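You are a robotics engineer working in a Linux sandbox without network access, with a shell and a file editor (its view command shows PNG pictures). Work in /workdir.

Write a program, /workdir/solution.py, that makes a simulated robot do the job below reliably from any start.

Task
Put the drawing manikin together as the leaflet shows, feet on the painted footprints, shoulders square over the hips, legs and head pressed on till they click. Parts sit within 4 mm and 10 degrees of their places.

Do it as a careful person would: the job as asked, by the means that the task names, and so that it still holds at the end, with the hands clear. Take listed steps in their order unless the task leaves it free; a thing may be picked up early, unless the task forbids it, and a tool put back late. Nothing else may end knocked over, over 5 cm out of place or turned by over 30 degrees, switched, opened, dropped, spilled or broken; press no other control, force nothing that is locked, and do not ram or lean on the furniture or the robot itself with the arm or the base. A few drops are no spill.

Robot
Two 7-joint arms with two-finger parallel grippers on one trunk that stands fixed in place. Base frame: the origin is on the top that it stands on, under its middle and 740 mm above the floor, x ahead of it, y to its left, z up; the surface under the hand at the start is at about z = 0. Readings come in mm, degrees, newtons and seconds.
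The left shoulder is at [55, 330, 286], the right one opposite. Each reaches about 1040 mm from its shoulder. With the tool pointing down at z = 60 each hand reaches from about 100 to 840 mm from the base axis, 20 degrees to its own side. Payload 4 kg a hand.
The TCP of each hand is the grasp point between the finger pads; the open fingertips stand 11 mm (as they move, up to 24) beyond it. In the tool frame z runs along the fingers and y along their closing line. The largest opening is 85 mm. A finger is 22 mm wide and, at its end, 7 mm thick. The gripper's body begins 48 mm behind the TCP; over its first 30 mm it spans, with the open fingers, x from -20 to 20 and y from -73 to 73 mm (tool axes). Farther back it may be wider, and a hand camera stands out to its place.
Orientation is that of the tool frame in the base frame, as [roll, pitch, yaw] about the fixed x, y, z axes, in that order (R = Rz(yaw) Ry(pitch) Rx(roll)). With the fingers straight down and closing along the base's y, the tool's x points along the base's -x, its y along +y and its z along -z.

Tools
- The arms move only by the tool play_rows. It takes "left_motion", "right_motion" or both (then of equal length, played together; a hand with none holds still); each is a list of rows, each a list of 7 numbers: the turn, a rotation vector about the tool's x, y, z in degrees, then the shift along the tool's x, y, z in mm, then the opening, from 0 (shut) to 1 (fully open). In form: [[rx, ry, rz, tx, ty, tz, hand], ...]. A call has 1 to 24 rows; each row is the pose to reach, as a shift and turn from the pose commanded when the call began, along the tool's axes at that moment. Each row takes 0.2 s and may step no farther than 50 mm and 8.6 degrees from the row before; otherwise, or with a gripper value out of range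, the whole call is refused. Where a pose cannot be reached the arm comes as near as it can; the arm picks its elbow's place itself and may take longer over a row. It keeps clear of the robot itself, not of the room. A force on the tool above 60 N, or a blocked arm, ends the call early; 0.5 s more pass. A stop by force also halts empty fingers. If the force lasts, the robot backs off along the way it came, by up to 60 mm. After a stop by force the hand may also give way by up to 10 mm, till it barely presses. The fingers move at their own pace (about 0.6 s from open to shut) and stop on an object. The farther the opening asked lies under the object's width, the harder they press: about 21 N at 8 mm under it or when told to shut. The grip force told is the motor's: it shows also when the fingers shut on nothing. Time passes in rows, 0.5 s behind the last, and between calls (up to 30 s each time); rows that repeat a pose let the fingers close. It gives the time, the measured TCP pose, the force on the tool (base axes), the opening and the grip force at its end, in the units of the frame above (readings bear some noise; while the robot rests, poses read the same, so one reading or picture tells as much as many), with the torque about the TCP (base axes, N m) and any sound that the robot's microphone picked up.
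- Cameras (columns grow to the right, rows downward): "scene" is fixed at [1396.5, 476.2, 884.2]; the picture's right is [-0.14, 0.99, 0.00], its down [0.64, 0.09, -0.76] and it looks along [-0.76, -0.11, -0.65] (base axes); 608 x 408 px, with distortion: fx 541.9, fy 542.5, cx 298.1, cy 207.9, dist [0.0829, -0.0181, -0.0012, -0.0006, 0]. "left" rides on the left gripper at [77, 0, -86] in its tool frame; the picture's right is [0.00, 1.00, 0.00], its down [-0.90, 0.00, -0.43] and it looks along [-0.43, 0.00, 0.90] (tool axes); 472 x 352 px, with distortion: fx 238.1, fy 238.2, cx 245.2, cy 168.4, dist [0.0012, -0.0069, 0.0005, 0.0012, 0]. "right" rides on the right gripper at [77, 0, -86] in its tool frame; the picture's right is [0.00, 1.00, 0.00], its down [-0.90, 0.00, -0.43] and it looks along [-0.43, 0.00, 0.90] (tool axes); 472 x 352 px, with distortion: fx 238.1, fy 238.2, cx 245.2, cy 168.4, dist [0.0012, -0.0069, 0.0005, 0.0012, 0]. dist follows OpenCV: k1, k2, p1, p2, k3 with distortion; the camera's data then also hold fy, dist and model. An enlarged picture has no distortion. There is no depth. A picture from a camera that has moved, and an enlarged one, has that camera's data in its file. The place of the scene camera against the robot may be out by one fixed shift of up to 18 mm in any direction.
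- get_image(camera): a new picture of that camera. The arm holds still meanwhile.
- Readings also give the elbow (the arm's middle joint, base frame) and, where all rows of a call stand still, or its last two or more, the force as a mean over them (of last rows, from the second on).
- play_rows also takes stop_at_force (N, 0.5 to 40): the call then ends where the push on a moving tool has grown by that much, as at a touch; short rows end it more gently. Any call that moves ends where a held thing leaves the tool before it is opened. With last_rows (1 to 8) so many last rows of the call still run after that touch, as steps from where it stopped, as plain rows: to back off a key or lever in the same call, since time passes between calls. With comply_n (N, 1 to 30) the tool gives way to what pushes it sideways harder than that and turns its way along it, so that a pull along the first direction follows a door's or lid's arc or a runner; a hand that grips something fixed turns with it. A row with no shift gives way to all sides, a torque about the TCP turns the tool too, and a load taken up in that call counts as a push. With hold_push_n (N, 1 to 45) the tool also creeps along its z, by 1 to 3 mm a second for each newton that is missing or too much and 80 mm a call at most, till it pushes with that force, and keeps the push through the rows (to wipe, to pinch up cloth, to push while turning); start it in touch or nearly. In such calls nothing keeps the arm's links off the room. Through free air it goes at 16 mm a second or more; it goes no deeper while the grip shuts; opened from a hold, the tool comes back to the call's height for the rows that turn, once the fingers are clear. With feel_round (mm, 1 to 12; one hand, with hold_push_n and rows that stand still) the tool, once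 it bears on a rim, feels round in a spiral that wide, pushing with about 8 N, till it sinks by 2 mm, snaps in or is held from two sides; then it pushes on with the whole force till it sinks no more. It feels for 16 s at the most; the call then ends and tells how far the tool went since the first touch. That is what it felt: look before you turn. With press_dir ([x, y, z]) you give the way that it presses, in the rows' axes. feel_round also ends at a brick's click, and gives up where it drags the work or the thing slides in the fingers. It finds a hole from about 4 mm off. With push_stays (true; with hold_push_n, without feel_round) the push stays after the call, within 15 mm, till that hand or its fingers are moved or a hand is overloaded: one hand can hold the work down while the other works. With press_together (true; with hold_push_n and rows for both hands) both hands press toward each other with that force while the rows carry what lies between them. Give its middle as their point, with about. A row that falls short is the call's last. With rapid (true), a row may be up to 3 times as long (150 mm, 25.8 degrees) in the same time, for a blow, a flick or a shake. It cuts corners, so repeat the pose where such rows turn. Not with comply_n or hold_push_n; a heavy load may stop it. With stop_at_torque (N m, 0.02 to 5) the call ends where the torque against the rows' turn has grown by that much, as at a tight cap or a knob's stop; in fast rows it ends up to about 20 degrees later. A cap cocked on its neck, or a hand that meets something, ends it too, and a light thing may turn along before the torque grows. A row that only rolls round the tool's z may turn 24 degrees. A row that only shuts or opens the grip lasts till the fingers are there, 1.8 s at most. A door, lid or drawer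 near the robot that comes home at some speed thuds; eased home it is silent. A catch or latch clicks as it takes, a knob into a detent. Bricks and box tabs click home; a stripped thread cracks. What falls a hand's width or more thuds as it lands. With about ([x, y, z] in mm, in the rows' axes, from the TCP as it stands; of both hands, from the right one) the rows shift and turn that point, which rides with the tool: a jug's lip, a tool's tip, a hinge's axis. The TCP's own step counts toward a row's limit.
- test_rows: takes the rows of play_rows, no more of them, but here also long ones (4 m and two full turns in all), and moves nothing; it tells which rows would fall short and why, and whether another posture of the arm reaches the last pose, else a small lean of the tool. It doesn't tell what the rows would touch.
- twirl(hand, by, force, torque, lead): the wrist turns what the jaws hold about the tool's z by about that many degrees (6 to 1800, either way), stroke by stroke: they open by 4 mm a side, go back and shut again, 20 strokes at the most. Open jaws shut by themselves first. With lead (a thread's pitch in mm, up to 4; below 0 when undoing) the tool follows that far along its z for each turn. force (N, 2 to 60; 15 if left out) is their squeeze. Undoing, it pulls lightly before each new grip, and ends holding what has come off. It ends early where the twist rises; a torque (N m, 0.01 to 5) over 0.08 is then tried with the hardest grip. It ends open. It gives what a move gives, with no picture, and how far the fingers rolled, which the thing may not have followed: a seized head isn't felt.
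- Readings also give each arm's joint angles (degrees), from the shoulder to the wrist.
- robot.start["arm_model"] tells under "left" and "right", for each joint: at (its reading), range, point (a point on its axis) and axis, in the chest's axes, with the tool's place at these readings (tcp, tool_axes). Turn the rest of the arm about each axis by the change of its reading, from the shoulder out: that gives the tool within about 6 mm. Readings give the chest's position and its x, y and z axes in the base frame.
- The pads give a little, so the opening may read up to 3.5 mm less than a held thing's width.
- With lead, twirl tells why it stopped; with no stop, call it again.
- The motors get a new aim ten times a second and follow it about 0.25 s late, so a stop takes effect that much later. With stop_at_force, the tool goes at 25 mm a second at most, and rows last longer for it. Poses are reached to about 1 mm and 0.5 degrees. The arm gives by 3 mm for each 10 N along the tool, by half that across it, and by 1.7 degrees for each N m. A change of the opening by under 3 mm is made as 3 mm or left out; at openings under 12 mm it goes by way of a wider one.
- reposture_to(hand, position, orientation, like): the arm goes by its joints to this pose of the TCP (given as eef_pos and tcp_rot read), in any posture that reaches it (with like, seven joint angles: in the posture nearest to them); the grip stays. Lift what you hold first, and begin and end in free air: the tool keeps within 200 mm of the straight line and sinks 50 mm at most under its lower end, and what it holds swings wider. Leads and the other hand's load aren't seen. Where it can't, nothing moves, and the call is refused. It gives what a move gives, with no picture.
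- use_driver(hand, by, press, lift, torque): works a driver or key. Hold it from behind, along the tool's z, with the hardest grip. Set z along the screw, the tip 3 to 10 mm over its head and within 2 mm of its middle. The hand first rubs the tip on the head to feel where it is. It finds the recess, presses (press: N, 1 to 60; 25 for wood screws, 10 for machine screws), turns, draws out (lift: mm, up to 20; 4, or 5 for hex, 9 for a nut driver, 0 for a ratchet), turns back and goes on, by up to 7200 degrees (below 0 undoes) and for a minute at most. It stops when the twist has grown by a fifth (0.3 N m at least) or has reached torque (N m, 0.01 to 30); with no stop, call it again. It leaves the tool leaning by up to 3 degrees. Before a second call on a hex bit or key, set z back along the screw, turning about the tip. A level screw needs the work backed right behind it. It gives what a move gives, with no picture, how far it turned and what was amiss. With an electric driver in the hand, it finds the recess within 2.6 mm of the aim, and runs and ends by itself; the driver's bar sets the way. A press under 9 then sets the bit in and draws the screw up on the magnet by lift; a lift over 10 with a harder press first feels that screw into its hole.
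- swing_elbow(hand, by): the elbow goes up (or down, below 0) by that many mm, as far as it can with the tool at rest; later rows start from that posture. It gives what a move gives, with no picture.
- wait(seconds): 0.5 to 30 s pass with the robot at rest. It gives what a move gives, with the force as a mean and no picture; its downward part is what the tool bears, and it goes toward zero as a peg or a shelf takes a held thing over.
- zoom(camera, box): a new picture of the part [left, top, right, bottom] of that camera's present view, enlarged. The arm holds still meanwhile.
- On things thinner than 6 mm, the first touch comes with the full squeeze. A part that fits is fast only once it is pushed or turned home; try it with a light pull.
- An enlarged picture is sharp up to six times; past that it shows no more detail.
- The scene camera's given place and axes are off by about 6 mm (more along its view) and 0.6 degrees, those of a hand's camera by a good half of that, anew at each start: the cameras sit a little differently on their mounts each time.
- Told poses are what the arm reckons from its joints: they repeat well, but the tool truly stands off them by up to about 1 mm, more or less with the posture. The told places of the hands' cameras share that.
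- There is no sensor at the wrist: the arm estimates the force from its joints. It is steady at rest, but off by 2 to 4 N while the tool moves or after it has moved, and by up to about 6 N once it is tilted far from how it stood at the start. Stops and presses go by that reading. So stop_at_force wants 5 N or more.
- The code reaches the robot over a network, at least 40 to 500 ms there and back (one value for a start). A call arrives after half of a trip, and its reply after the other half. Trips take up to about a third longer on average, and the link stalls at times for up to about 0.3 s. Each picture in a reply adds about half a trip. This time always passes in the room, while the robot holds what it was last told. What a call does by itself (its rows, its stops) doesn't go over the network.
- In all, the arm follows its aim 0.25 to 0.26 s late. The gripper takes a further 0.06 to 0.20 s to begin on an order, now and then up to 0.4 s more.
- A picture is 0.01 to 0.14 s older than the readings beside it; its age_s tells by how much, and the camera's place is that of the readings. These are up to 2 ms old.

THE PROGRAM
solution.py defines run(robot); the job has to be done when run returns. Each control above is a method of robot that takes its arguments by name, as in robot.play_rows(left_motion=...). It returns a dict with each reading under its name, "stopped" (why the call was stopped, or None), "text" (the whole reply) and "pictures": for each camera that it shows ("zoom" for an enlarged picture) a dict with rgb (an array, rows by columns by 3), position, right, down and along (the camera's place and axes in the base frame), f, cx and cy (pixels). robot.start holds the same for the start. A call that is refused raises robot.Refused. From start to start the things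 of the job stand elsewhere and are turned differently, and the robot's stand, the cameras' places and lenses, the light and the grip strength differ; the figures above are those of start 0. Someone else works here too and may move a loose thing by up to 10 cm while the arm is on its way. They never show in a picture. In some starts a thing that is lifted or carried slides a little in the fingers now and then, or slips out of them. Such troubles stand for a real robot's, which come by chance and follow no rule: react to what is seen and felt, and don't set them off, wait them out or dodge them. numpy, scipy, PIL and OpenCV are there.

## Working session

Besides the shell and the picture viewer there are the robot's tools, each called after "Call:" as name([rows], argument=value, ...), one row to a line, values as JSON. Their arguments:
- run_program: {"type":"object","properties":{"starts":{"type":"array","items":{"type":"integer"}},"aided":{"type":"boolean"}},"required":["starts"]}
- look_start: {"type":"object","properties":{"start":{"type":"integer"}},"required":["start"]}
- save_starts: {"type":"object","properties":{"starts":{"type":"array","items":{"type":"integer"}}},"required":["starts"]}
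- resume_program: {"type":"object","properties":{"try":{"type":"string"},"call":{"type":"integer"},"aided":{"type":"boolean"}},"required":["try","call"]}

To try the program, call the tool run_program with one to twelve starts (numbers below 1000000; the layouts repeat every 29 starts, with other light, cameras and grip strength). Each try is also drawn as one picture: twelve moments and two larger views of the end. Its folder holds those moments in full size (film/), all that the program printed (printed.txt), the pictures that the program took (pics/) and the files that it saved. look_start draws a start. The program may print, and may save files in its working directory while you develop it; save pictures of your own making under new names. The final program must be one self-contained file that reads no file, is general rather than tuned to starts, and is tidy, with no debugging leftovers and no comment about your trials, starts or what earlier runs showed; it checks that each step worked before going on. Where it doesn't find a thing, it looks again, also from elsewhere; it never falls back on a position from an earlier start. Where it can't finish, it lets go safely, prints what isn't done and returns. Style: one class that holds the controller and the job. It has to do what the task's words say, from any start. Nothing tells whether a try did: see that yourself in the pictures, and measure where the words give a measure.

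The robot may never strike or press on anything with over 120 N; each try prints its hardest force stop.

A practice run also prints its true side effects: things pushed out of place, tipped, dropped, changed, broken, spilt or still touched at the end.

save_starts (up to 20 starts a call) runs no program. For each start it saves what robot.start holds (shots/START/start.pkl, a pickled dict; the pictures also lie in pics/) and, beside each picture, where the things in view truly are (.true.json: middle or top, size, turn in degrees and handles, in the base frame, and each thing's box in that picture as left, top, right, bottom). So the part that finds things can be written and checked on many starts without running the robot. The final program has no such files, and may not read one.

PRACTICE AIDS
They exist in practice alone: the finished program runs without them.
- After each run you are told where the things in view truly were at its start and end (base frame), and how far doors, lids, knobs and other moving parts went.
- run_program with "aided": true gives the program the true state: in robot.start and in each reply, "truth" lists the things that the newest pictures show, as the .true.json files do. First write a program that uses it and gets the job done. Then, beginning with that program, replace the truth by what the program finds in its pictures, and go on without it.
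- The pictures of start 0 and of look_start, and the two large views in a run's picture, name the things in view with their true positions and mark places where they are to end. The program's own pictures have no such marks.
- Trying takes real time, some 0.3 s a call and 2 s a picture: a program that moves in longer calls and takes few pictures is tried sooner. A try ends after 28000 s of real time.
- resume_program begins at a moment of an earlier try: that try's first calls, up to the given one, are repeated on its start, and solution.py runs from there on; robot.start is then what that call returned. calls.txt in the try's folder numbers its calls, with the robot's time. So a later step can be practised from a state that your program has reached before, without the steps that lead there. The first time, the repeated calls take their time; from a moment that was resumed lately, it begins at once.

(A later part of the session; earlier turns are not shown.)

```bash
cd /workdir; cat src/60_main.py; cat dev/fake.py dev/blind.py dev/exp.py dev/ed.py; cat /tmp/f.sh
```

```text
    # ------------------------------------------------------------ checking the figure

    def inspect(self, thing):
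        """Measures how a part sits on the figure. Tells how far it is above its seat, or None if it isn't seen."""
        points = np.vstack([self.seat_points(thing.kind, thing.seat), joined([thing]).points])
        view = self.look(self.hand, points, 10)
        try:
            self.measure_seat([view], thing.kind, thing.seat)
        except RuntimeError:
            return None
        seat = self.seat_pose(thing.kind, thing.seat)
        off, most = None, 0.35
        for rise in np.linspace(0, PARTS[thing.kind].entry, 2 + (PARTS[thing.kind].entry > 15)):
            thing.place = seat @ shift(z=rise)
            moved, share = self.measure([view], [thing], thing.place, (0.4, 0.4, 4, 2, 2, 5), grow=0.3)
            if share > most + 0.05:
                off, most = inverse(seat) @ moved @ thing.place, share
            if most > 0.6:
                break
        thing.place = seat
        if off is None:
            return None
        if PARTS[thing.kind].spins <= 2:
            thing.place = seat @ turn("z", heading(off))
        return off[2, 3]

    def inspect_all_round(self, thing):
        """As inspect, but from other sides too if need be."""
        rise, seat = self.inspect(thing), self.seat_pose(thing.kind, thing.seat)
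        for x, y in CIRCLE[::11] * 50:
            if rise is None and self.face(self.hand, apply(seat, (x, y, 0)), 240):
                rise = self.inspect(thing)
        return rise

    def twist(self, thing):
        """By how much a part of the figure is turned against the one that carries it."""
        return wrap(heading(inverse(self.seat_pose(thing.kind, thing.seat)) @ thing.place), 180)

    def press_home(self, thing):
        """Presses on the top of a part with the shut fingers."""
        hand = self.hand
        top = apply(thing.place, (0, 0, SHAPES[thing.kind].points[:, 2].max())) + fingertip(0) * UP
        blocks, spheres = self.obstacles(hand, but=thing), hand_spheres(0)
        goals = [pose(top + 22 * UP) @ turn("z", yaw) @ turn("x", 180) @ shift(y=3) for yaw in range(0, 360, 30)]
        if not self.visit_nearest(hand, goals, lambda goal: self.path_test(hand, [goal, goal @ shift(z=25)], blocks, spheres), 0):
            raise RuntimeError(f"the hand can't get at the top of the {thing.kind}")
        above, clicks = self.tool(hand), self.clicks
        self.line(hand, above @ shift(z=25), step=3, stop_at_force=7)
        self.press(32, [self.tool(hand)] * 8)
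        self.line(hand, above @ shift(z=-15), step=15)
        thing.clicked, thing.pressed = self.clicks > clicks, True

    def adjust(self, thing, rise):
        """Grips a part of the figure, and turns and pushes it to where it belongs."""
        hand, seat = self.hand, self.seat_pose(thing.kind, thing.seat)
        thing.place = shift(z=max(rise, 0)) @ thing.place
        grip = self.choose_grip(thing, [SimpleNamespace(place=seat, entry=rise, aside=(0, 0), drawback=0)])
        if grip is None:
            raise RuntimeError(f"the hand has no room to set the {thing.kind} right")
        self.close_on(thing, grip, [])
        moved = pose(thing.place[:3, 3]) @ turn("z", -self.twist(thing)) @ pose(-thing.place[:3, 3])
        self.play(hand, between(self.tool(hand), moved @ self.tool(hand), step_angle=3))
        self.move_figure(thing, moved)
        self.work_down(thing.place[:3, 3], self.tool(hand)[2, 3] - rise + 2)
        thing.place = seat
        self.let_go()

    def check(self, thing):
        """Makes sure that the part put on last sits right, and the chest with it."""
        for _ in range(4):
            rise = self.inspect_all_round(thing)
            if rise is None:
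                self.search([thing.kind])
                if self.has_found([thing.kind]) or (PARTS[thing.kind].clicks and not thing.clicked):
                    self.figure, self.unchecked = self.figure[:-1], None
                    raise RuntimeError(f"the {thing.kind} has not stayed on its seat")
                print(f"The {thing.kind} doesn't show clearly on its seat, but it went on and lies nowhere else.")
                rise = 0.0
            askew = [t for t in self.figure[1:] if (t is thing or t.kind == "chest") and abs(self.twist(t)) > 5.5]
            if askew:
                self.adjust(askew[0], 0)
            elif PARTS[thing.kind].clicks and not thing.clicked and (rise > 3 or not thing.pressed):
                self.press_home(thing)
            elif rise > 3 and not thing.clicked:
                self.adjust(thing, rise)
            else:
                self.unchecked = None
                return
        raise RuntimeError(f"the {thing.kind} doesn't sit right")

    def has_dropped_on(self, kind):
        """Whether a part that was lost sits on its seat; if so, it counts as put on."""
        for seat in self.free_seats(kind):
            thing = SimpleNamespace(kind=kind, seat=seat, place=self.seat_pose(kind, seat), clicked=False, pressed=False)
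            self.figure.append(thing)
            if self.inspect(thing) is not None:
                self.unchecked = thing
                return True
            self.figure.pop()
        return False

    # ------------------------------------------------------------ the job

    def loose_parts(self, kind):
        """The loose parts of a kind; doubtful ones only where there are no others."""
        things = [t for t in self.loose if t.kind == kind]
        return [t for t in things if t.merit > SURE] or things

    def has_found(self, kinds):
        """Whether all loose parts of some kinds have been seen beyond doubt."""
        found = [t.kind for t in self.loose if t.kind in kinds and t.merit > SURE]
        return all(found.count(kind) >= self.sought().count(kind) for kind in kinds)

    def search(self, kinds):
        """Looks from one place after another till all parts of some kinds are found."""
        end = np.sign(apply(inverse(self.board), self.arms[self.hand].shoulder)[0])
        spots = [spot * (1, 1, 0) for spot in self.last_seen] + list(apply(self.board, STATIONS * (end, 1, 1)))
        self.last_seen = []
        for spot in spots:
            if not self.has_found(kinds) and self.face(self.hand, spot, 400):
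                self.scan(self.hand)

    def survey(self):
        """Finds the board and the parts, and moves the farther arm out of the way."""
        self.find_workplace()
        self.scan(self.far)
        self.work_with(self.near)
        self.set_grip(self.hand, 20)
        for spot in apply(self.board, STATIONS):
            if self.face(self.hand, spot, 400):
                self.calibrate(self.hand)
                if self.locate_board(self.hand):
                    break
        else:
            raise RuntimeError("the nearer hand gets no view of the board")
        self.scan(self.hand)
        self.search(PARTS)

    def fetch(self, kind):
        """Finds and takes the next part of a kind, unless it turns out to be on its seat.

        The far hand, if it is near enough, picks up an arm that lies, and has a turn where the near one keeps failing."""
        if not self.has_found([kind]):
            self.work_with(self.near)
            seat = self.seat_pose(kind, self.free_seats(kind)[0])
            if self.face(self.hand, seat[:3, 3], 240) and self.has_dropped_on(kind):
                return
            self.search([kind])
        things = self.loose_parts(kind)
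        if not things:
            self.surprises += 1
            raise RuntimeError(f"no {kind} is to be found")
        self.reaches += 1
        distance = min(np.linalg.norm(thing.place[:3, 3] - self.arms[self.far].shoulder) for thing in things)
        in_reach = distance < 850 and not any(map(is_hanging, things))
        far_turns = (1, 2) if kind == "arm" else (4, 5)
        self.work_with(self.far if self.reaches % 6 in far_turns and in_reach else self.near)
        self.take(things)
        self.reaches = 0

    def place_held(self):
        """Seats the held part, or sets it down if that can't be done. An arm from the rack is set down only at the last."""
        thing = self.held
        thing.attempts += 1
        hung = is_hanging(changed(thing, place=thing.rest))
        to_seat = thing.attempts <= (9 if hung else 3) and self.hand == self.near
        goal = self.choose_goal(self.seat_goals(thing.kind)) if to_seat else None
        if goal is not None:
            self.seat(goal)
        elif to_seat and hung:
            raise RuntimeError("there is no way to the arm's seat")
        elif self.is_offering(thing) and thing.attempts <= 3:
            self.hand_over()
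        else:
            self.set_down()

    def step(self):
        """Does what comes next."""
        if self.surprises >= 2:
            self.find_board_again()
        if self.unchecked is not None:
            self.check(self.unchecked)
        elif self.held is None:
            self.fetch(self.missing()[0])
        else:
            self.place_held()

    def assemble(self):
        """Takes step after step, and tries again what fails, for as long as the figure keeps growing."""
        most, idle = 0, 0
        while self.missing() or self.unchecked is not None:
            idle += 1
            if len(self.figure) > most:
                most, idle, self.failed_aims = len(self.figure), 0, []
            if self.wedged:
                raise RuntimeError("the arm is caught on something")
            if idle > 20:
                raise RuntimeError("too many attempts have failed")
            try:
                self.step()
            except RuntimeError as trouble:
                print(f"Trying again: {trouble}.")
                self.failed_aims.append(self.aim)

    def withdraw(self):
        """Lets go of what is still held and takes the hand away from the figure."""
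        hand = self.hand
        if self.held is not None:
            try:
                self.set_down()
            except RuntimeError:
                self.line(hand, shift(z=-self.tool(hand)[2, 3]) @ self.tool(hand), step=5, stop_at_force=6)
                self.let_go()
        self.visit_nearest(hand, [self.figure[0].place @ shift(x, y, 330) @ turn("z", yaw) @ turn("x", 180)
                                  for x, y in CIRCLE[::4] * 170 for yaw in range(0, 360, 45)])

    def build(self):
        try:
            self.survey()
            self.assemble()
            print("The manikin is put together.")
        except RuntimeError as trouble:
            undone = [f"the {t.kind} set right" for t in [self.unchecked] if t] + [f"{kind} put on" for kind in self.missing()]
            print(f"Giving up: {trouble}. Not done: {', '.join(undone)}.")
        if self.overviews and not self.wedged:
            self.withdraw()


def run(robot):
    ManikinBuilder(robot).build()
"""stand-in for the robot: kinematics, ray-cast pictures, crude grasping, seating, slips"""
import pickle,json,os
from exp import *
COL={'light':(200,155,104),'dark':(112,85,66),'steel':(150,152,158),'black':(35,35,38),'white':(235,235,235),'hole':(25,18,12),'grey':(128,128,128)}
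def load_truth(k):
    T={}
    for c in['scene','left','right']:
        for t in json.load(open(f'/workdir/shots/{k}/pics/000_{c}.true.json'))['things']: T[(t['name'],tuple(t['centre']))]=t
    return list(T.values())
def render(items,C,f,c,size):
    W,H=size;v=SimpleNamespace(camera=C,f=f,centre=np.array(c),size=np.array(size))
    u=np.stack(np.meshgrid((np.arange(W)-c[0])/f,(np.arange(H)-c[1])/f),-1);rays=(u@C[:3,:2].T+C[:3,2]).astype(np.float32)
    depth=np.where(rays[...,2]<-.01,-C[2,3]/np.minimum(rays[...,2],-.01),1e5);im=np.empty((H,W,3),np.float32);im[:]=(178,160,134);L=unit((.3,.4,1))
    for body,place in items:
        back=inverse(place);eye=apply(back,C[:3,3])
        for pc in body.pieces:
            m=paint(v,apply(place,pc.points),blank(v))>0
            if not m.any(): continue
            pl=pc.planes[pc.planes[:,:3]@eye+pc.planes[:,3]>0]
            if not len(pl): continue
            n=(pl[:,:3]@place[:3,:3].T).astype(np.float32);t=(-(pl[:,:3]@eye+pl[:,3])).astype(np.float32)/np.minimum(rays[m]@n.T,-1e-3)
            k=t.argmax(1);d=np.minimum(t[np.arange(len(k)),k],np.linalg.norm(pc.points-eye,axis=1).max());ok=d<depth[m];idx=tuple(a[ok] for a in np.nonzero(m))
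            depth[idx]=d[ok];im[idx]=np.array(COL[pc.tone])*(.62+.38*np.clip(n[k[ok]]@L,-.3,1))[:,None]
        for mk in body.marks:
            if mk.tone=='crease': continue
            P=apply(place,mk.points+mk.lift*(abs(mk.lift[2])>1)*.0);nz=place[:3,:3]@unit(mk.lift)
            if (C[:3,3]-P[0])@nz<=0: continue
            m=paint(v,P,blank(v))>0;t=((P[0]+place[:3,:3]@mk.lift-C[:3,3])@nz)/np.minimum(rays[m]@nz,-1e-3)
            ok=np.abs(t-depth[m])<1.;im[tuple(a[ok] for a in np.nonzero(m))]=COL[mk.tone]
    return np.clip(cv2.GaussianBlur(im,(0,0),.5)+np.random.default_rng(0).normal(0,1.5,im.shape),0,255).astype(np.uint8)
class Fake:
    class Refused(Exception): pass
    def __init__(s,k,slip=(),lying=(),seed=0):
        s.rng=np.random.default_rng(seed);s.slip=list(slip)
        s.start=pickle.load(open(f'/workdir/shots/{k}/start.pkl','rb'));T=s.start['truth']=load_truth(k)
        s.r={k:v for k,v in s.start.items() if k not in('pictures','truth','arm_model')}
        chest=pose(s.start['chest position'],np.array(s.start['chest axes']).T);s.arms={h:read_arm(s.start['arm_model'][h],chest,s.r[h+'_joint angles']) for h in HANDS}
        b=[t for t in T if kind_of(t)=='board'][0];s.board=pose([*b['centre'][:2],0])@turn('z',b['yaw'])
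        s.things=[SimpleNamespace(kind=kind_of(t),place=s.guess(t)) for t in T if kind_of(t) not in('board','plinth','arm')]
        s.plinth=s.board@PLINTH_ON_BOARD
        s.things+=[SimpleNamespace(kind=a,place=b) for a,b in[('rack',s.board@RACK_ON_BOARD),('plinth',s.plinth),('board',s.board)]+[('arm',s.board@x) for x in RACK_SLOTS]]
        for kind in PARTS:
            while sum(t.kind==kind for t in s.things)<ORDER.count(kind): s.things.append(SimpleNamespace(kind=kind,place=s.board@shift(-150,-90,10)));print('ADDED',kind)
        for kind in lying: s.scatter([t for t in s.things if t.kind==kind][0],apply(s.board,(0,0,0)),250)
        s.held=None;s.r['clock']=0.;s.repost=0;s.text=''
        for h in HANDS: s.put(h,np.array(s.r[h+'_joint angles'],float),0)
    def ground(s,p): return 10.*(np.abs(apply(inverse(s.board),p)[...,:2])<(380,150)).all(-1)
    def guess(s,t):
        k=kind_of(t)
        if k not in PARTS or t['tilt']<8 or t['tilt']>170: return true_pose(t)
        b=SHAPES[k];mid=(b.points.min(0)+b.points.max(0))/2;ext=np.diff(t['foot_top_z'])[0]
        R=min(rest_poses(k),key=lambda R:abs(np.degrees(np.arccos(R[2,2].clip(-1,1)))-t['tilt'])+abs(np.ptp(apply(R,b.points)[:,2])-ext))
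        R=turn('z',t['yaw'])@pose(axes=R[:3,:3])@pose(-mid);return settled(b,pose(t['centre'])@R,s.ground)
    def scatter(s,t,near,r):
        b=SHAPES[t.kind];rests=[R for R in rest_poses(t.kind) if abs(R[2,2])<.9]
        for _ in range(500):
            P=settled(b,pose(near*(1,1,0)+[*s.rng.uniform(-r,r,2),10])@turn('z',s.rng.uniform(0,15))@rests[s.rng.integers(len(rests))],s.ground)
            sp=body_spheres(b,P);y=apply(inverse(s.board),sp[:,:3])[:,1]
            if y.max()<150 and y.min()>-220 and gaps(sp[None,:,:3],sp[:,3],[x for o in s.things if o is not t and o.kind not in('board','leaflet') for x in body_blocks(SHAPES[o.kind],o.place)]).min()>3: break
        t.place=P;print('FAKE scatter',t.kind,(inverse(s.board)@P)[:3,3],'up',P[2,:3])
    def T(s,h): return forward(s.arms[h],np.array([s.r[h+'_joint angles']],float))[2][0]
    def put(s,h,q,dt):
        s.r[h+'_joint angles']=q;T=s.T(h);s.r[h+'_eef_pos']=T[:3,3];s.r[h+'_tcp_rot']=Rotation.from_matrix(T[:3,:3]).as_euler('xyz',degrees=True)
        if s.held and s.held[0]==h: s.held[1].place=T@s.held[2]
        s.r['clock']=round(s.r['clock']+dt,1);s.r['text']=s.text;s.text='';return dict(s.r)
    def seat_of(s,t,tol=2.5):
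        for seat in PARTS[t.kind].seats:
            for same in symmetries(t.kind):
                d=inverse(s.plinth@seat)@t.place@same
                if np.hypot(*d[:2,3])<tol and d[2,2]>.99 and -12<d[2,3]<PARTS[t.kind].entry and (PARTS[t.kind].spins>2 or abs(heading(d))<12): return s.plinth@seat@turn('z',heading(d))@inverse(same),d
    def bump(s,h,q):
        sp=hand_spheres(s.r[h+'_grip_width']);P=apply(forward(s.arms[h],q)[2][0],sp[:,:3])
        for t in s.things:
            if not(s.held and s.held[1] is t) and t.kind not in('leaflet',) and s.r[h+'_grip_width']>1:
                g=gaps(P[None],sp[:,3],body_blocks(SHAPES[t.kind],t.place),5).min()
                if g<-1.5: print('FAKE BUMP',t.kind,round(g,1))
    def play_rows(s,**k):
        h='left' if 'left_motion' in k else 'right';q=np.array(s.r[h+'_joint angles'],float)[None];T=forward(s.arms[h],q)[2][0];rows=k[h+'_motion'];prev=np.eye(4)
        assert 1<=len(rows)<=24
        for r in rows:
            D=pose(r[3:6],Rotation.from_rotvec(r[:3],degrees=True).as_matrix());d,a=apart(D,prev);assert d<=50 and a<=8.6,(d,a);prev=D
            q=approach(s.arms[h],q,T@D)[0]
        w=rows[-1][6]*85
        if s.held and s.held[0]==h:
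            t=s.held[1]
            if w>s.r[h+'_grip_width']+1: s.put(h,q[0],0);s.release();s.r[h+'_grip_width']=w
            elif t.kind in s.slip and len(rows)>2 and apart(T,T@prev)[0]>60: s.slip.remove(t.kind);s.put(h,q[0],0);s.held=None;s.scatter(t,t.place[:3,3],100);s.r[h+'_grip_width']=0
            elif 'hold_push_n' in k and PARTS[t.kind].clicks and s.seat_of(t): s.text='heard: snap'
        else:
            if w==0 and s.r[h+'_grip_width']>1:
                for t in s.things:
                    if t.kind not in PARTS: continue
                    H=inverse(T)@t.place;P=apply(H,surface(t.kind));tip=fingertip(25);P=P[(np.abs(P[:,0])<11)&(P[:,2]<tip)&(P[:,2]>tip-38)&(np.abs(P[:,1])<s.r[h+'_grip_width']/2)]
                    if len(P): w=np.ptp(P[:,1])-.7;s.held=(h,t,shift(y=-(P[:,1].max()+P[:,1].min())/2)@H);break
            s.r[h+'_grip_width']=w
        s.bump(h,q);return s.put(h,q[0],.2*len(rows)+.8)
    def release(s):
        t=s.held[1];s.held=None;f=s.seat_of(t)
        if f: t.place=f[0];print('FAKE seated',t.kind,f[1][:3,3],round(heading(f[1]),1))
        else: t.place=settled(SHAPES[t.kind],t.place,s.ground);print('FAKE set down',t.kind,(inverse(s.board)@t.place)[:3,3],t.place[2,:3])
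    def reposture_to(s,hand,like,**k):
        s.repost+=1;return s.put(hand,np.array(like),1+np.abs(np.array(like)-s.r[hand+'_joint angles']).max()/17)
    def zoom(s,camera,box):
        p=s.start['pictures'][camera];size=(472,351) if camera!='scene' else (608,408);z=min(size[0]/(box[2]-box[0]),size[1]/(box[3]-box[1]),20);c=np.array([box[0]+box[2],box[1]+box[3]])/2
        C=s.T(camera)@CAMERA_MOUNT if camera!='scene' else squared(pose(p['position'],np.c_[p['right'],p['down'],p['along']]))
        pic=dict(f=p['f']*z,cx=size[0]/2+(p['cx']-c[0])*z,cy=size[1]/2+(p['cy']-c[1])*z,position=C[:3,3],right=C[:3,0],down=C[:3,1],along=C[:3,2])
        items=[(SHAPES[t.kind],t.place) for t in s.things]+[(f(s.r[h+'_grip_width']),s.T(h)) for h in HANDS for f in(finger_pads,finger_links)]
        pic['rgb']=render(items,C,pic['f'],(pic['cx'],pic['cy']),size);s.r['clock']=round(s.r['clock']+.3,1)
        return {'pictures':{'zoom':pic}}
_S={}
def surface(kind):
    if kind not in _S:
        rng=np.random.default_rng(0);out=[]
        for p in SHAPES[kind].pieces:
            F=p.points[ConvexHull(p.points).simplices];w=rng.dirichlet((1,1,1),(len(F),12));out.append((w@F).reshape(-1,3))
        _S[kind]=np.vstack(out)
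    return _S[kind]
if __name__=='__main__':
    opt=dict(a.split('=') for a in sys.argv[2:]);F=Fake(int(sys.argv[1]),opt.get('slip','').split(','),[a for a in opt.get('lying','').split(',') if a],int(opt.get('seed',0)))
    os.chdir('/tmp');b=Logged(F);t0=time.time()
    try: b.build()
    finally: b.save()
    print('FAKE END clock',F.r['clock'],'cpu',round(time.time()-t0),'seated',sum(bool(F.seat_of(t)) for t in F.things if t.kind in PARTS))
"""planner regression: the job on the fake robot, without vision"""
from fake import *
class Blind(Logged):
    quiet=True
    def look(s,*a,**k): return None
    def calibrate(s,h): pass
    def find_workplace(s):
        F=s.robot;s.place_board(F.board);s.overviews=[0];s.near,s.far=HANDS if F.board[1,3]>0 else HANDS[::-1];s.hand=s.far
        s.loose=[changed(t,merit=2) for t in F.things if t.kind not in('board','plinth')]
        s.fudge()
        assert s.face(s.far,apply(s.board,(np.sign(apply(inverse(s.board),s.arms[s.far].shoulder)[0])*170,0,10)),400)
    def scan(s,hand,target=None):
        if target is None and s.figure[1:]+s.failed_aims: s.loose=[changed(t,merit=2) for t in s.robot.things if t.kind not in('board','plinth') and not(t.kind in PARTS and s.robot.seat_of(t))];s.fudge()
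    def fudge(s):
        d=float(os.environ.get('LF',0));e=np.sign(apply(inverse(s.board),s.arms[s.near].shoulder)[0])
        for t in s.loose:
            if t.kind=='leaflet': t.place=t.place@shift(e*d,-d/2,0)
    def search(s,kinds):
        if getattr(s,'tour',0):
            end=np.sign(apply(inverse(s.board),s.arms[s.near].shoulder)[0]);print('TOUR',[int(s.face(s.near,p,400)) for p in apply(s.board,STATIONS*(end,1,1))]);s.tour=0
        s.scan(s.near)
    def measure(s,*a,**k): return np.eye(4),1.
    def locate_board(s,h,*a): return True
    def set_roll(s,*a): pass
    def step(s):
        if len(s.failed_aims)>=int(os.environ.get("NF",7)): raise KeyError
        super().step()
    def has_dropped_on(s,k): return False
    def choose_grip(s,thing,goals):
        g=ManikinBuilder.choose_grip(s,thing,goals)
        if g is None or (g.cost>90 and not s.__dict__.get('dup')==(thing.kind,len(s.figure))): s.dup=(thing.kind,len(s.figure));print('grip',thing.kind,g and (round(g.cost),round(float(tilt(thing.place@g.tool)))),end='; ')
        return g
    def plan_travel(s,*a):
        t0=time.time();w=super().plan_travel(*a);dt=time.time()-t0
        if w is None or dt>8: print('plan',sys._getframe(2).f_code.co_name,s.missing()[:1],w and len(w[1]),round(dt),end='; ')
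        return w
if __name__=='__main__':
    opt=dict(a.split('=') for a in sys.argv[2:])
    for k in eval(sys.argv[1]):
        print('--',k,end=' ');F=Fake(k,opt.get('slip','').split(','),[a for a in opt.get('lying','').split(',') if a],int(opt.get('seed',0)))
        b=Blind(F);b.tour=int(opt.get('tour',0));t0=time.time()
        try: b.build()
        except KeyError: pickle.dump((F,{a:c for a,c in vars(b).items()}),open(f'/tmp/stuck{k}.pkl','wb'));print('STUCK',b.missing()[0],end=' ')
        print('END',F.r['clock'],'cpu',round(time.time()-t0),'rep',F.repost,'seated',sum(bool(F.seat_of(t)) for t in F.things if t.kind in PARTS),flush=True)

def stuck(k):
    F,d=pickle.load(open(f'/tmp/stuck{k}.pkl','rb'));b=Blind(F);vars(b).update(d);b.robot=F;b.failed_aims=[];b.hand=b.hand or b.near
    for t in b.figure[1:]: t.seat=min(PARTS[t.kind].seats,key=lambda s:np.abs(s-t.seat).sum())
    return b,F
"""truth-aided development subclass with logging"""
import pickle,time,glob,sys,traceback
for f in sorted(glob.glob('/workdir/src/*.py')): 
    pass
SRC=''.join(open(f).read() for f in sorted(glob.glob('/workdir/src/*.py')))
open('/tmp/built_%d.py'%__import__('os').getpid(),'w').write(SRC)
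exec(compile(SRC,'/tmp/built_%d.py'%__import__('os').getpid(),'exec'))
np.set_printoptions(precision=1,suppress=True,linewidth=170)
def down(p,yaw,tilt=0): return pose(p)@turn('z',yaw)@turn('y',tilt)@turn('x',180)
def kind_of(t): return t['name'].split()[-1]
def true_pose(t):
    k=kind_of(t);P=pose([*t['centre'][:2],t['foot_top_z'][0]])@turn('z',t['yaw'])
    if k=='leg': P=P@shift(0,9.9,0)
    if k=='arm': P=pose([*t['centre'][:2],135.3])@turn('z',t['yaw'])@shift(-11.4,0,0)@turn('y',3)
    if k=='leaflet': P=P@shift(0,-96.5,0)
    return P
class Logged(ManikinBuilder):
    quiet=False
    def __init__(s,robot):
        super().__init__(robot);s.log=[];s.t0=time.time()
    def call(s,name,**k):
        r=super().call(name,**k)
        if name=='zoom': s.pic=dict(r['pictures']['zoom']);s.pic['truth']=r.get('truth');return r
        h=k.get('hand') or ('left' if 'left_motion' in k else 'right')
        if 'clock' in r and not s.quiet:
            opt={a:b for a,b in k.items() if not a.endswith('motion') and a not in('hand','position','orientation','like','press_dir')}
            print(f"{r['clock']:6.1f}",name[:4],h[0],len(k.get(h+'_motion',[])),opt or '',s.tool(h)[:3,3],'q',np.round(s.joints(h)).astype(int),'F',np.array(r[h+'_contact_force']),'w',s.width(h),r.get(h+'_gripper_force'),[l for l in r['text'].split('\n') if not l.startswith(('left_','right_','chest','clock')) and 'joints allow' not in l] or '')
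        return r
    def look(s,hand,*a,**k):
        v=super().look(hand,*a,**k);p=s.pic
        p.update(tag=sys._getframe(1).f_code.co_name,hand=hand,tool={h:s.tool(h) for h in HANDS},joints={h:s.joints(h) for h in HANDS},width={h:s.width(h) for h in HANDS},mount=s.mount[hand],grey=s.grey.get(hand),board=s.board,
                 things=[(t.kind,t.place.copy(),w) for w,l in(('loose',s.loose),('figure',s.figure),('held',[s.held] if s.held else [])) for t in l],clock=s.readings['clock'])
        s.log.append(p);return v
    def measure(s,views,things,pivot,doubt,*a,**k):
        m,share=super().measure(views,things,pivot,doubt,*a,**k);d=inverse(pivot)@m@pivot
        if not s.quiet and sys._getframe(1).f_code.co_name!='refine': print('       fit',sys._getframe(1).f_code.co_name,len(s.log)-1,[t.kind for t in things],d[:3,3],Rotation.from_matrix(d[:3,:3]).as_rotvec(degrees=True),round(share,2))
        return m,share
    def identify(s,hand,view,spot,known=None):
        t0=time.time();t,wood=super().identify(hand,view,spot,known);presumed=[known] if known else [];s.log[-1].update(spot=spot,presumed=[(p.kind,p.place.copy()) for p in presumed],missing=s.sought(),found=t and (t.kind,t.place.copy(),t.merit))
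        print('       identify',len(s.log)-1,apply(inverse(s.board),spot).round(),[p.kind for p in presumed],'->',t and (t.kind,apply(inverse(s.board)@t.place,SHAPES[t.kind].centre),t.place[2,:3].round(2).tolist(),round(float(t.merit),2)),round(time.time()-t0,1));return t,wood
    def choose_grip(s,thing,goals):
        t0=time.time();g=super().choose_grip(thing,goals)
        print('===== grip',thing.kind,len(goals),g and ('cost',round(g.cost),'width',g.width,'at',g.tool[:3,3],'z',g.tool[:3,2],'y',g.tool[:3,1],'tilt',round(float(tilt(thing.place@g.tool)))),round(time.time()-t0,1));return g
    def report(s):
        print('BOARD',s.board[:2,3],round(heading(s.board),1),'mounts',[((s.mount[h]-CAMERA_MOUNT)[:3,3],round(float(s.mount_share[h]),2)) for h in HANDS])
        for t in s.loose:
            P=SHAPES[t.kind].points;print('LOOSE',t.kind,apply(t.place,(P.min(0)+P.max(0))/2),'yaw',round(heading(t.place)),'tilt',round(float(np.degrees(np.arccos(np.clip(t.place[2,2],-1,1))))))
    def save(s): pickle.dump(s.log,open('log.pkl','wb'))
class X(Logged):
    def from_truth(s):
        T=s.robot.start['truth'];b=[t for t in T if kind_of(t)=='board'][0];s.board=pose([*b['centre'][:2],0])@turn('z',b['yaw'])
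        s.loose=[SimpleNamespace(kind=kind_of(t),place=true_pose(t)) for t in T if kind_of(t) not in('board','plinth')]
        s.loose.append(SimpleNamespace(kind='rack',place=s.board@shift(250,80,10)))
        s.figure=[SimpleNamespace(kind='plinth',place=s.board@shift(0,30,10))]
        s.near,s.far=HANDS if s.board[1,3]>0 else HANDS[::-1]
def sub(f,a,b,new):
    f='/workdir/src/'+f;s=open(f).read();i=s.index(a);j=s.index(b,i) if b else len(s);open(f,'w').write(s[:i]+new+s[j:])
def rep(f,a,b):
    f='/workdir/src/'+f;s=open(f).read();assert s.count(a)==1,(f,a,s.count(a));open(f,'w').write(s.replace(a,b))
grep -vE "^FAKE seated" | sed -E 's/FAKE seated.*//; s/The manikin is put together.//' | tr '\n' ' ' | sed 's/-- /\n/g' | cut -c1-330; echo
```

```bash
cd /workdir; cat src/30_motion.py
```

```text
# ---------------------------------------------------------------- the controller and the job

class ManikinBuilder:
    """Finds the parts, takes them one by one and seats them. A step that fails raises RuntimeError."""

    def __init__(self, robot):
        self.robot = robot
        self.readings = dict(robot.start)
        chest = pose(robot.start["chest position"], np.array(robot.start["chest axes"]).T)
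        self.arms = {hand: read_arm(robot.start["arm_model"][hand], chest, self.joints(hand)) for hand in HANDS}
        self.opening = {hand: MAX_OPENING for hand in HANDS}
        self.mount = {hand: CAMERA_MOUNT for hand in HANDS}
        self.mount_share = {hand: 0.35 for hand in HANDS}
        self.grey = {hand: np.zeros(2) for hand in HANDS}
        self.near = self.far = self.hand = None
        self.board = self.workplace = np.eye(4)
        self.figure = [SimpleNamespace(kind="plinth", place=PLINTH_ON_BOARD, seat=np.eye(4))]
        self.loose = [SimpleNamespace(kind="rack", place=RACK_ON_BOARD)]
        self.loose += [SimpleNamespace(kind="arm", place=slot, merit=2) for slot in RACK_SLOTS]
        self.held = self.unchecked = None
        self.overviews = []
        self.last_seen = []
        self.aim, self.failed_aims = np.eye(4), []
        self.clicks = self.reaches = self.surprises = 0
        self.random = np.random.default_rng(0)
        self.shunned = {hand: [] for hand in HANDS}
        self.cut_off = []
        self.wedged = False

    # ------------------------------------------------------------ readings

    def call(self, name, **arguments):
        """Calls the robot, and keeps track of its readings and of the part that it holds."""
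        reply = getattr(self.robot, name)(**arguments)
        self.readings.update(reply)
        self.clicks += any("heard" in line and "snap" in line for line in reply.get("text", "").splitlines())
        if self.held is not None:
            self.held.place = self.tool(self.held.hand) @ self.held.hold
        return reply

    def tool(self, hand):
        axes = Rotation.from_euler("xyz", self.readings[hand + "_tcp_rot"], degrees=True).as_matrix()
        return pose(self.readings[hand + "_eef_pos"], axes)

    def joints(self, hand):
        return np.array(self.readings[hand + "_joint angles"], float)

    def width(self, hand):
        return float(self.readings[hand + "_grip_width"])

    def is_gripping(self, hand):
        return self.opening[hand] == 0 and self.width(hand) >= 5

    def check_grip(self):
        """Gives up the held part if the fingers have lost it."""
        if self.held is not None and self.width(self.held.hand) < 5:
            lost, self.held = self.held, None
            self.last_seen = [lost.place[:3, 3]]
            raise RuntimeError(f"the {lost.kind} has left the fingers")

    # ------------------------------------------------------------ clearance

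    def robot_blocks(self, hand):
        """The trunk and the other arm."""
        other = HANDS[1 - HANDS.index(hand)]
        points, _, tools = forward(self.arms[other], self.joints(other)[None])
        blocks = [rod((0, 0, -50), (0, 0, 80), 65), rod((0, 0, 0), (0, 0, 1000), 38)]
        chain = [points[0, 1] * (1, 1, 0), points[0, 1], points[0, 3], points[0, 5], apply(tools[0], (0, 0, -140))]
        blocks += [rod(a - 55 * unit(b - a), b + 55 * unit(b - a), 70) for a, b in zip(chain, chain[1:])]
        return blocks + [block(tools[0] @ shift(z=-12), (22, 75, 38)), block(tools[0] @ shift(22, 0, -117), (92, 80, 69), 40)]

    def obstacles(self, hand, but=None):
        """All that a hand has to keep clear of. The leaflet gets a wide berth unless attempts keep failing."""
        blocks = self.robot_blocks(hand) + room_blocks(self.workplace) + [block(self.board @ shift(z=5), (380, 150, 5))]
        berth = np.interp(len(self.failed_aims), (0, 2, 6), (12, 3, -5))
        for thing in self.loose + self.figure:
            if thing.kind == "leaflet":
                blocks.append(block(thing.place @ LEAFLET_LEAN @ shift(0, 12, 150), (210 + berth, 14 + berth / 2, 149 + berth)))
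            elif thing is not but:
                blocks += body_blocks(SHAPES[thing.kind], thing.place)
        return blocks

    def moving_spheres(self, hand, opening=None):
        """Spheres that cover the hand, as it is and as it is to open, and what it holds."""
        spheres = [hand_spheres(self.width(hand))]
        if opening is not None:
            spheres.append(hand_spheres(opening))
        if self.held is not None and self.held.hand == hand:
            spheres.append(body_spheres(SHAPES[self.held.kind], self.held.hold))
        return np.vstack(spheres)

    def room(self, hand, joints, blocks, spheres):
        """For each posture, its gap to each obstacle and, last, a measure of the room that the arm leaves itself."""
        arm = self.arms[hand]
        points, axes, tools = forward(arm, joints)
        on_hand, (on_links, radii) = carry(tools, spheres[:, :3]), link_spheres(points, axes)
        found = np.minimum(gaps(on_hand, spheres[:, 3], blocks), gaps(on_links, radii + LINK_MARGIN, blocks))
        own = [(segment_distance(on_hand, arm.shoulder, end) - spheres[:, 3]).min(1) - 55
               for end in (points[:, 3], points[:, 1] * (1, 1, 0))]
        own += [2 * np.abs(joints - posture).max(1) - 12 for posture in self.shunned[hand]]
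        return np.column_stack([found, np.minimum(np.min(own + [5 * (limit_room(arm, joints) - 3)], 0), 60)])

    def path_room(self, hand, joints, path, blocks, spheres):
        """The room (steps, n, obstacles) along a path of rows from each posture, and the postures at its end."""
        traced, reached = [joints], np.ones(len(joints), bool)
        for goal in path:
            joints, miss = approach(self.arms[hand], joints, goal, 2)
            traced.append(joints)
            reached &= miss < 2.5
        if len(joints) == 1:
            traced = [a + (b - a) * s for a, b in zip(traced, traced[1:]) for s in (0, 0.25, 0.5, 0.75)] + traced[-1:]
        room = self.room(hand, np.vstack(traced), blocks, spheres).reshape(len(traced), len(joints), len(blocks) + 1)
        room[:, ~reached] = -1e3
        return room, joints

    def path_test(self, hand, stops, blocks, spheres, then=None):
        """A function that tells, for postures at the first of some poses, whether rows lead through the rest."""
        path = [p for a, b in zip(stops, stops[1:]) for p in between(a, b, step=30)]

        def passable(joints, slack=0.0):
            room, ends = self.path_room(hand, joints, path, blocks, spheres)
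            fit = (room[:, :, :-1].min((0, 2)) > -0.5 - slack) & (room[:, :, -1].min(0) > 5 - 2 * slack)
            return fit & then(ends, slack) if then and fit.any() else fit
        return passable

    @staticmethod
    def roomy(room, tight_start=True, tight_end=True):
        """Whether paths keep a margin, which may dwindle only toward an end that is tight anyway."""
        wanted = np.full(room.shape, 8.0)
        if tight_start:
            wanted = np.minimum(wanted, np.maximum(np.maximum.accumulate(room) - 4, np.clip(room[0] - 1.5, -45, 1)))
        if tight_end:
            wanted = np.minimum(wanted, np.maximum(np.maximum.accumulate(room[::-1])[::-1] - 4, 1))
        return (room >= wanted).all((0, 2))

    # ------------------------------------------------------------ planning

    def lifted(self, hand, tool, height):
        """The tool pose raised to a height and drawn to where the arm reaches it."""
        result = tool.copy()
        result[2, 3] = max(tool[2, 3], height)
        way = result[:3, 3] - WRIST_TO_TCP * result[:3, 2] - self.arms[hand].shoulder
        out = np.linalg.norm(way[:2])
        farthest = np.sqrt(max(700.0 ** 2 - way[2] ** 2, 1.0))
        if height > tool[2, 3] and out > farthest:
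            result[:2, 3] -= way[:2] * (1 - farthest / out)
        return result

    def safe_height(self, spheres, *tools):
        """The tool's height at which it passes over any loose part, wherever that may have been put."""
        kinds = self.missing()[self.held is not None:]
        top = max([SHAPES[kind].points[:, 2].max() for kind in kinds] + [40])
        return top + 22 + max((spheres[:, 3] - spheres[:, :3] @ tool[2, :3]).max() for tool in tools)

    def crossings(self, hand, goal, spheres):
        """Pairs of poses over the tool and over a goal, from the lowest safe height up."""
        start = self.tool(hand)
        lowest = min(start[2, 3], goal[2, 3])
        if np.linalg.norm(goal[:2, 3] - start[:2, 3]) > 110:
            lowest = max(lowest, self.safe_height(spheres, start, goal))
        heights = [lowest] + [h for h in (130, 190, 250, 310, 370, 440) if h > lowest + 20]
        return [(self.lifted(hand, start, h), self.lifted(hand, goal, h)) for h in heights]

    def plan_rows(self, hand, goal, then, blocks, spheres):
        """A way to a pose by rows alone, or None."""
        start, now = self.tool(hand), self.joints(hand)[None]
        for long_way in (False, True):
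            for a, b in self.crossings(hand, goal, spheres):
                path = between(start, a, step=35) + between(a, b, long_way) + between(b, goal, step=35)
                room, end = self.path_room(hand, now, path, blocks, spheres)
                if self.roomy(room)[0] and then(end, 3)[0]:
                    return path, [], []
        return None

    def ramps(self, hand, goals, then, blocks, spheres):
        """The postures to which rows lead up from the tool, and those from which they lead down to any of some goals.

        Each comes with these rows and a drawback. The present posture and those at the goals need no rows."""
        start, now, arm = self.tool(hand), self.joints(hand), self.arms[hand]
        rises, sinks = [SimpleNamespace(joints=now, rows=[start], drawback=TIGHT)], []
        for a, _ in self.crossings(hand, goals[0], spheres):
            rows = between(start, a, step=35)
            room, top = self.path_room(hand, now[None], rows, blocks, spheres)
            if self.roomy(room)[0] and hand_gap(a[None], spheres + (0, 0, 0, SWING), blocks)[0] >= 4:
                rises.append(SimpleNamespace(joints=top[0], rows=rows, drawback=len(rows)))
        for rank, goal in enumerate(goals):
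            for b, drawback in [(goal, TIGHT)] + [(b, 0) for _, b in self.crossings(hand, goal, spheres)]:
                options, rows = postures(arm, b), between(b, goal, step=35)
                if len(options) and hand_gap(b[None], spheres + (0, 0, 0, SWING), blocks)[0] >= 2:
                    room, end = self.path_room(hand, options, rows, blocks, spheres)
                    fit = self.roomy(room, tight_start=False) & then(goal)(end)
                    drawbacks = drawback + 12 * rank + len(rows) + 2 * (60 - room[0].min(1)) + np.abs(options[:, 4])
                    sinks += [SimpleNamespace(joints=q, rows=rows, drawback=d) for q, d in zip(options[fit], drawbacks[fit])]
        return rises, sinks

    def can_sweep(self, hand, a, b, blocks, spheres):
        """Whether the joints can turn evenly from one posture to another, the tool near its straight line."""
        places = forward(self.arms[hand], np.linspace(a, b, 12))[2][:, :3, 3]
        straight = np.linspace(places[0], places[-1], len(places))
        if np.linalg.norm(places - straight, axis=1).max() > 150 or places[:, 2].min() < straight[:, 2].min() - 30:
            return False
        count = max(np.abs(b - a).max() / 3, np.linalg.norm(np.diff(places, axis=0), axis=1).max() * 0.7)
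        return self.roomy(self.room(hand, np.linspace(a, b, int(count) + 3), blocks, spheres)[:, None])[0]

    def wriggle(self, hand, joints, blocks, spheres):
        """Small steps of the tool that lead from a posture to more room, each with the posture that it leaves."""
        arm, height = self.arms[hand], self.safe_height(spheres, turn("x", 180))
        joints, tools = joints[None, None], forward(arm, joints[None])[2][None]
        floors, steps = np.minimum(self.room(hand, joints[0], blocks, spheres) - 1.5, 8), np.zeros((1, 6))
        for size in np.geomspace(2, 14, 30).clip(0, 10):
            i = self.random.integers(len(steps), size=90)
            steps = 1.3 * unit(steps[i]) + self.random.normal(0, 0.5, (90, 6))
            goals = tools[i, -1] @ motions(unit(steps) * size * (1.6, 1.6, 1.6, 0.35, 0.35, 0.7))
            reached, miss = approach(arm, joints[i, -1], goals, 2)
            room = self.room(hand, reached, blocks, spheres)
            lack = np.maximum(36 - room, 0) ** 2 / 20
            lack = lack.sum(1) + np.maximum(height - goals[:, 2, 3], 0) / 4 + tilt(goals) / 2
            best = [j for j in lack.argsort() if miss[j] < 1 and (room[j] >= floors[i[j]]).all()][:9]
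            if not best:
                break
            joints, tools = (np.hstack([old[i], new[:, None]])[best] for old, new in ((joints, reached), (tools, goals)))
            floors, steps = np.maximum(floors[i], np.minimum(room - 4, 8))[best], steps[best]
        return list(tools[0]), joints[0]

    def winding_ramps(self, hand, ramps, blocks, spheres):
        """Ramps that wind out of the tight postures among some others; their rows lead outward."""
        found, starts = [], []
        for ramp in ramps:
            if ramp.drawback >= TIGHT and len(starts) < 4 and all(np.abs(ramp.joints - q).max() > 30 for q in starts):
                starts.append(ramp.joints)
                rows, joints = self.wriggle(hand, ramp.joints, blocks, spheres)
                free = self.room(hand, joints, blocks, spheres + (0, 0, 0, SWING)).min(1) > 2
                found += [SimpleNamespace(joints=joints[i], rows=rows[:i + 1], drawback=ramp.drawback - TIGHT / 2 + 2 * i)
                          for i in np.flatnonzero(free)[::-4]]
        return found

    def roadmap(self, hand, rises, sinks, blocks, spheres, density):
        """Postures, those of the rises and sinks first, and pairs of them that are near each other, with costs.

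        density: how many postures are tried for every 20 degrees of the first joint."""
        arm, ends = self.arms[hand], np.array([ramp.joints for ramp in rises + sinks])
        outermost = [max(ramps, key=lambda ramp: len(ramp.rows)).joints for ramps in (rises, sinks)]
        wide = np.vstack([swung(np.array(outermost)), hanging_postures(arm, self.random)])
        wide = wide[rough_gap(arm, wide, blocks) > 0]
        wide = np.vstack([wide[wide[:, 0] // 20 == i][:density] for i in range(-9, 9)])
        wide = wide[self.room(hand, wide, blocks, spheres).min(1) >= 9]
        nodes = np.vstack([ends, wide])
        weighted = nodes * JOINT_SWEEPS
        nearest = len(ends) + KDTree(weighted[len(ends):]).query(weighted, 30)[1]
        pairs = np.column_stack([np.arange(nearest.size) // 30, nearest.ravel()])
        pairs = np.unique(np.vstack([pairs, pairs[:, ::-1]]), axis=0)
        pairs = pairs[(pairs[:, 1] >= len(rises)) & ((pairs[:, 0] < len(rises)) | (pairs[:, 0] >= len(ends)))]
        clear = np.minimum(rough_gap(arm, nodes, blocks)[pairs].min(1) - 1, 0)
        pairs = pairs[rough_gap(arm, nodes[pairs].mean(1), blocks) > clear]
        low = forward(arm, nodes)[2][:, 2, 3] < self.safe_height(spheres, turn("x", 180))
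        costs = 15 + np.linalg.norm(weighted[pairs[:, 0]] - weighted[pairs[:, 1]], axis=1) + 60 * low[pairs[:, 1]]
        return nodes, pairs, costs

    def find_detour(self, hand, rises, sinks, blocks, spheres, density):
        """A way from one of some rises through the roadmap to one of some sinks, or None."""
        nodes, pairs, costs = self.roadmap(hand, rises, sinks, blocks, spheres, density)
        origin, sound = len(nodes), set()
        pairs = np.vstack([pairs, [(origin, i) for i in range(len(rises))]])
        costs = np.r_[costs, [rise.drawback for rise in rises]]
        for _ in range(1000):
            graph = csr_matrix((costs, pairs.T), shape=(origin + 1,) * 2)
            total, before = dijkstra(graph, indices=origin, return_predecessors=True)
            total = total[len(rises):][:len(sinks)] + [sink.drawback for sink in sinks]
            if total.min() > 1e6:
                break
            route = [len(rises) + total.argmin()]
            while route[0] >= len(rises):
                route.insert(0, before[route[0]])
            for i, j in set(zip(route, route[1:])) - sound:
                if self.can_sweep(hand, nodes[i], nodes[j], blocks, spheres):
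                    sound.add((i, j))
                else:
                    costs[(pairs[:, 0] == i) & (pairs[:, 1] == j)] = 2e6
            if sound.issuperset(zip(route, route[1:])):
                return rises[route[0]].rows, self.straighten(hand, nodes[route], blocks, spheres), sinks[total.argmin()].rows
        return None

    def straighten(self, hand, route, blocks, spheres):
        """A route of postures without needless stops or wrist turns; its start is left out."""
        even = route.copy()
        even[:, 6] = np.linspace(route[0, 6], route[-1, 6], len(route))
        if all(self.can_sweep(hand, a, b, blocks, spheres) for a, b in zip(even, even[1:])):
            route = even
        kept = [0]
        while kept[-1] < len(route) - 1:
            kept.append(next(j for j in range(len(route) - 1, kept[-1], -1) if j == kept[-1] + 1
                             or self.can_sweep(hand, route[kept[-1]], route[j], blocks, spheres)))
        return list(route[kept[1:]])

    def plan_travel(self, hand, goals, then, spheres):
        """A way to one of some poses, as rows, postures and rows again, that leaves the arm fit for what follows.

        then(goal)(joints) tells for postures at a goal whether the next moves can be made from them."""
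        blocks, feasible = self.obstacles(hand), []
        for goal in goals:
            ends = postures(self.arms[hand], goal) if len(feasible) < 7 else []
            if len(ends) and (then(goal)(ends) & (self.room(hand, ends, blocks, spheres).min(1) > 1)).any():
                feasible.append(goal)
                way = self.plan_rows(hand, goal, then(goal), blocks, spheres)
                if way is not None:
                    return way
        rises, sinks = self.ramps(hand, feasible[:4], then, blocks, spheres) if feasible else ([], [])
        if not sinks:
            return None
        wide = spheres + (0, 0, 0, SWING)
        pairs = [(rise.drawback + sink.drawback + np.abs(rise.joints - sink.joints).max(), rise, sink)
                 for rise in rises for sink in sinks]
        for _, rise, sink in sorted(pairs, key=lambda pair: pair[0])[:30]:
            if self.can_sweep(hand, rise.joints, sink.joints, blocks, wide):
                return rise.rows, [sink.joints], sink.rows
        sinks.sort(key=lambda sink: sink.drawback)
        for density in (220, 700):
            rises += self.winding_ramps(hand, rises, blocks, spheres)
            sinks += [changed(ramp, rows=ramp.rows[::-1]) for ramp in self.winding_ramps(hand, sinks, blocks, spheres)]
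            way = self.find_detour(hand, rises, sinks, blocks, wide, density)
            if way is not None:
                return way
        self.cut_off += [sink.joints[:3:2] for sink in sinks]
        return None

    # ------------------------------------------------------------ motion

    def play(self, hand, path, opening=None, **options):
        """Plays tool poses as rows, with the fingers going to an opening in mm. Returns the last reply."""
        if opening is not None:
            self.opening[hand] = opening
        grip = float(np.clip(self.opening[hand] / MAX_OPENING, 0, 1))
        start = self.tool(hand)
        size = int(np.ceil(len(path) / np.ceil(len(path) / 24)))
        for first in range(0, len(path), size):
            steps = [inverse(start) @ goal for goal in path[first:first + size]]
            rows = [[*Rotation.from_matrix(s[:3, :3]).as_rotvec(degrees=True).tolist(), *s[:3, 3].tolist(), grip]
                    for s in steps]
            reply = self.call("play_rows", **{hand + "_motion": rows}, **options)
            self.check_grip()
            start = start @ steps[-1]
            if reply["stopped"] or apart(self.tool(hand), start)[0] > 15:
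                break
        return reply

    def line(self, hand, goal, step=45.0, opening=None, **options):
        return self.play(hand, between(self.tool(hand), goal, step=step), opening, **options)

    def set_grip(self, hand, opening):
        return self.play(hand, [self.tool(hand)], opening)

    def follow(self, hand, path, opening=None):
        """Plays a path, if it moves at all, and lets the arm settle. Tells whether the tool is at its end."""
        start = self.tool(hand)
        path = [p for p, q in zip(path, [start] + path) if max(apart(p, q)) > 0.3]
        if not path and opening in (None, self.opening[hand]):
            return True
        path = path or [start]
        if self.play(hand, path + path[-1:], opening)["stopped"]:
            self.shunned[hand].append(self.joints(hand))
            reached = np.argmin([sum(apart(self.tool(hand), p)) for p in path])
            self.wedged = bool(self.line(hand, ([start] * 2 + path)[reached], step=10)["stopped"])
            return False
        distance, angle = apart(self.tool(hand), path[-1])
        return distance < 4 and angle < 2

    def turn_joints(self, hand, joints):
        """Sends the arm to a posture. Tells whether it was stopped on the way."""
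        goal = forward(self.arms[hand], joints[None])[2][0]
        try:
            reply = self.call("reposture_to", hand=hand, position=goal[:3, 3].tolist(), orientation=angles(goal),
                              like=joints.tolist())
        except self.robot.Refused:
            return False
        self.check_grip()
        return bool(reply["stopped"])

    def reposture(self, hand, joints):
        """Changes the arm's posture, in stages so short that it picks no way of its own. Tells whether it got there."""
        stages = int(np.abs(joints - self.joints(hand)).max() / 50) + 1
        for stage in np.linspace(self.joints(hand), joints, stages + 1)[1:]:
            start = self.joints(hand)
            if self.turn_joints(hand, stage):
                self.shunned[hand].append(self.joints(hand))
                self.wedged = self.turn_joints(hand, start)
                return False
            if np.abs(self.joints(hand) - stage).max() > 9:
                self.shunned[hand].append(stage)
                return False
        return True

    def visit(self, hand, goals, then=None, opening=None):
        """Takes the tool round everything known to one of some poses, the first ones by preference.

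        Tells whether it got there; then(goal) gives the test that the posture there has to pass.
        The fingers go to an opening: before the move if it is narrower, else after it."""
        then = then or (lambda goal: lambda joints, slack=0: np.ones(len(joints), bool))
        narrow = None
        if opening is not None:
            narrow, room = min(opening, self.opening[hand]), hand_gap(np.array(goals), hand_spheres(opening), self.obstacles(hand))
            goals = [goal for goal, gap in zip(goals, room) if gap > 1]
        for _ in range(4):
            way = None if self.wedged else self.plan_travel(hand, goals, then, self.moving_spheres(hand, narrow))
            if way is None:
                return False
            first, route, last = way
            goal = (first + last)[-1]
            if (self.follow(hand, first, narrow) and all(self.reposture(hand, joints) for joints in route)
                    and self.follow(hand, last) and max(apart(self.tool(hand), goal)) < 4
                    and then(goal)(self.joints(hand)[None], 5)[0]):
                return self.follow(hand, [], opening)
        return False

    def visit_nearest(self, hand, goals, then=None, opening=None):
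        """As visit, with the poses that are nearest and least slanted first."""
        goals = sorted(goals, key=lambda goal: np.dot(apart(self.tool(hand), goal), (1, 3)) + 3 * tilt(goal))
        return self.visit(hand, goals, then, opening)

    def work_with(self, hand):
        """Makes a hand the working one, after the other has moved out of its way."""
        if hand != self.hand:
            out, side = 580 if self.hand == self.near else 400, self.arms[self.hand].shoulder[1]
            rests = [shift(out, side + y, 330) @ turn("z", yaw) @ turn("x", 180)
                     for y in (0, -50, 50) for yaw in (90, 180, 270)]
            self.visit_nearest(self.hand, rests)
            self.hand, self.cut_off = hand, []

    def stand_off(self, hand, near, points, then, opening=None):
        """Goes beside and above a pose, for a first look at some points that lie there."""
        blocks, spheres = self.obstacles(hand), self.moving_spheres(hand, opening)
        height = max(self.safe_height(spheres, near), near[2, 3] + 15)
        side = np.copysign(45, (self.arms[hand].shoulder - near[:3, 3]) @ near[:3, 1])
        bases = [near @ shift(z=(height - near[2, 3]) / near[2, 2])] if 10 < tilt(near) < 63 else []
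        goals = [self.lifted(hand, base @ shift(x, y), height)
                 for x in (0, -45) for base in bases + [near] for y in (side, -side, 0)] + [near]
        goals = [goal for goal in goals if in_sight(self.preview(hand, goal), points).mean() > 0.35] or goals
        if not self.visit(hand, goals, lambda goal: self.path_test(hand, [goal, near], blocks, spheres, then), opening):
            raise RuntimeError("the arm finds no way there")
```

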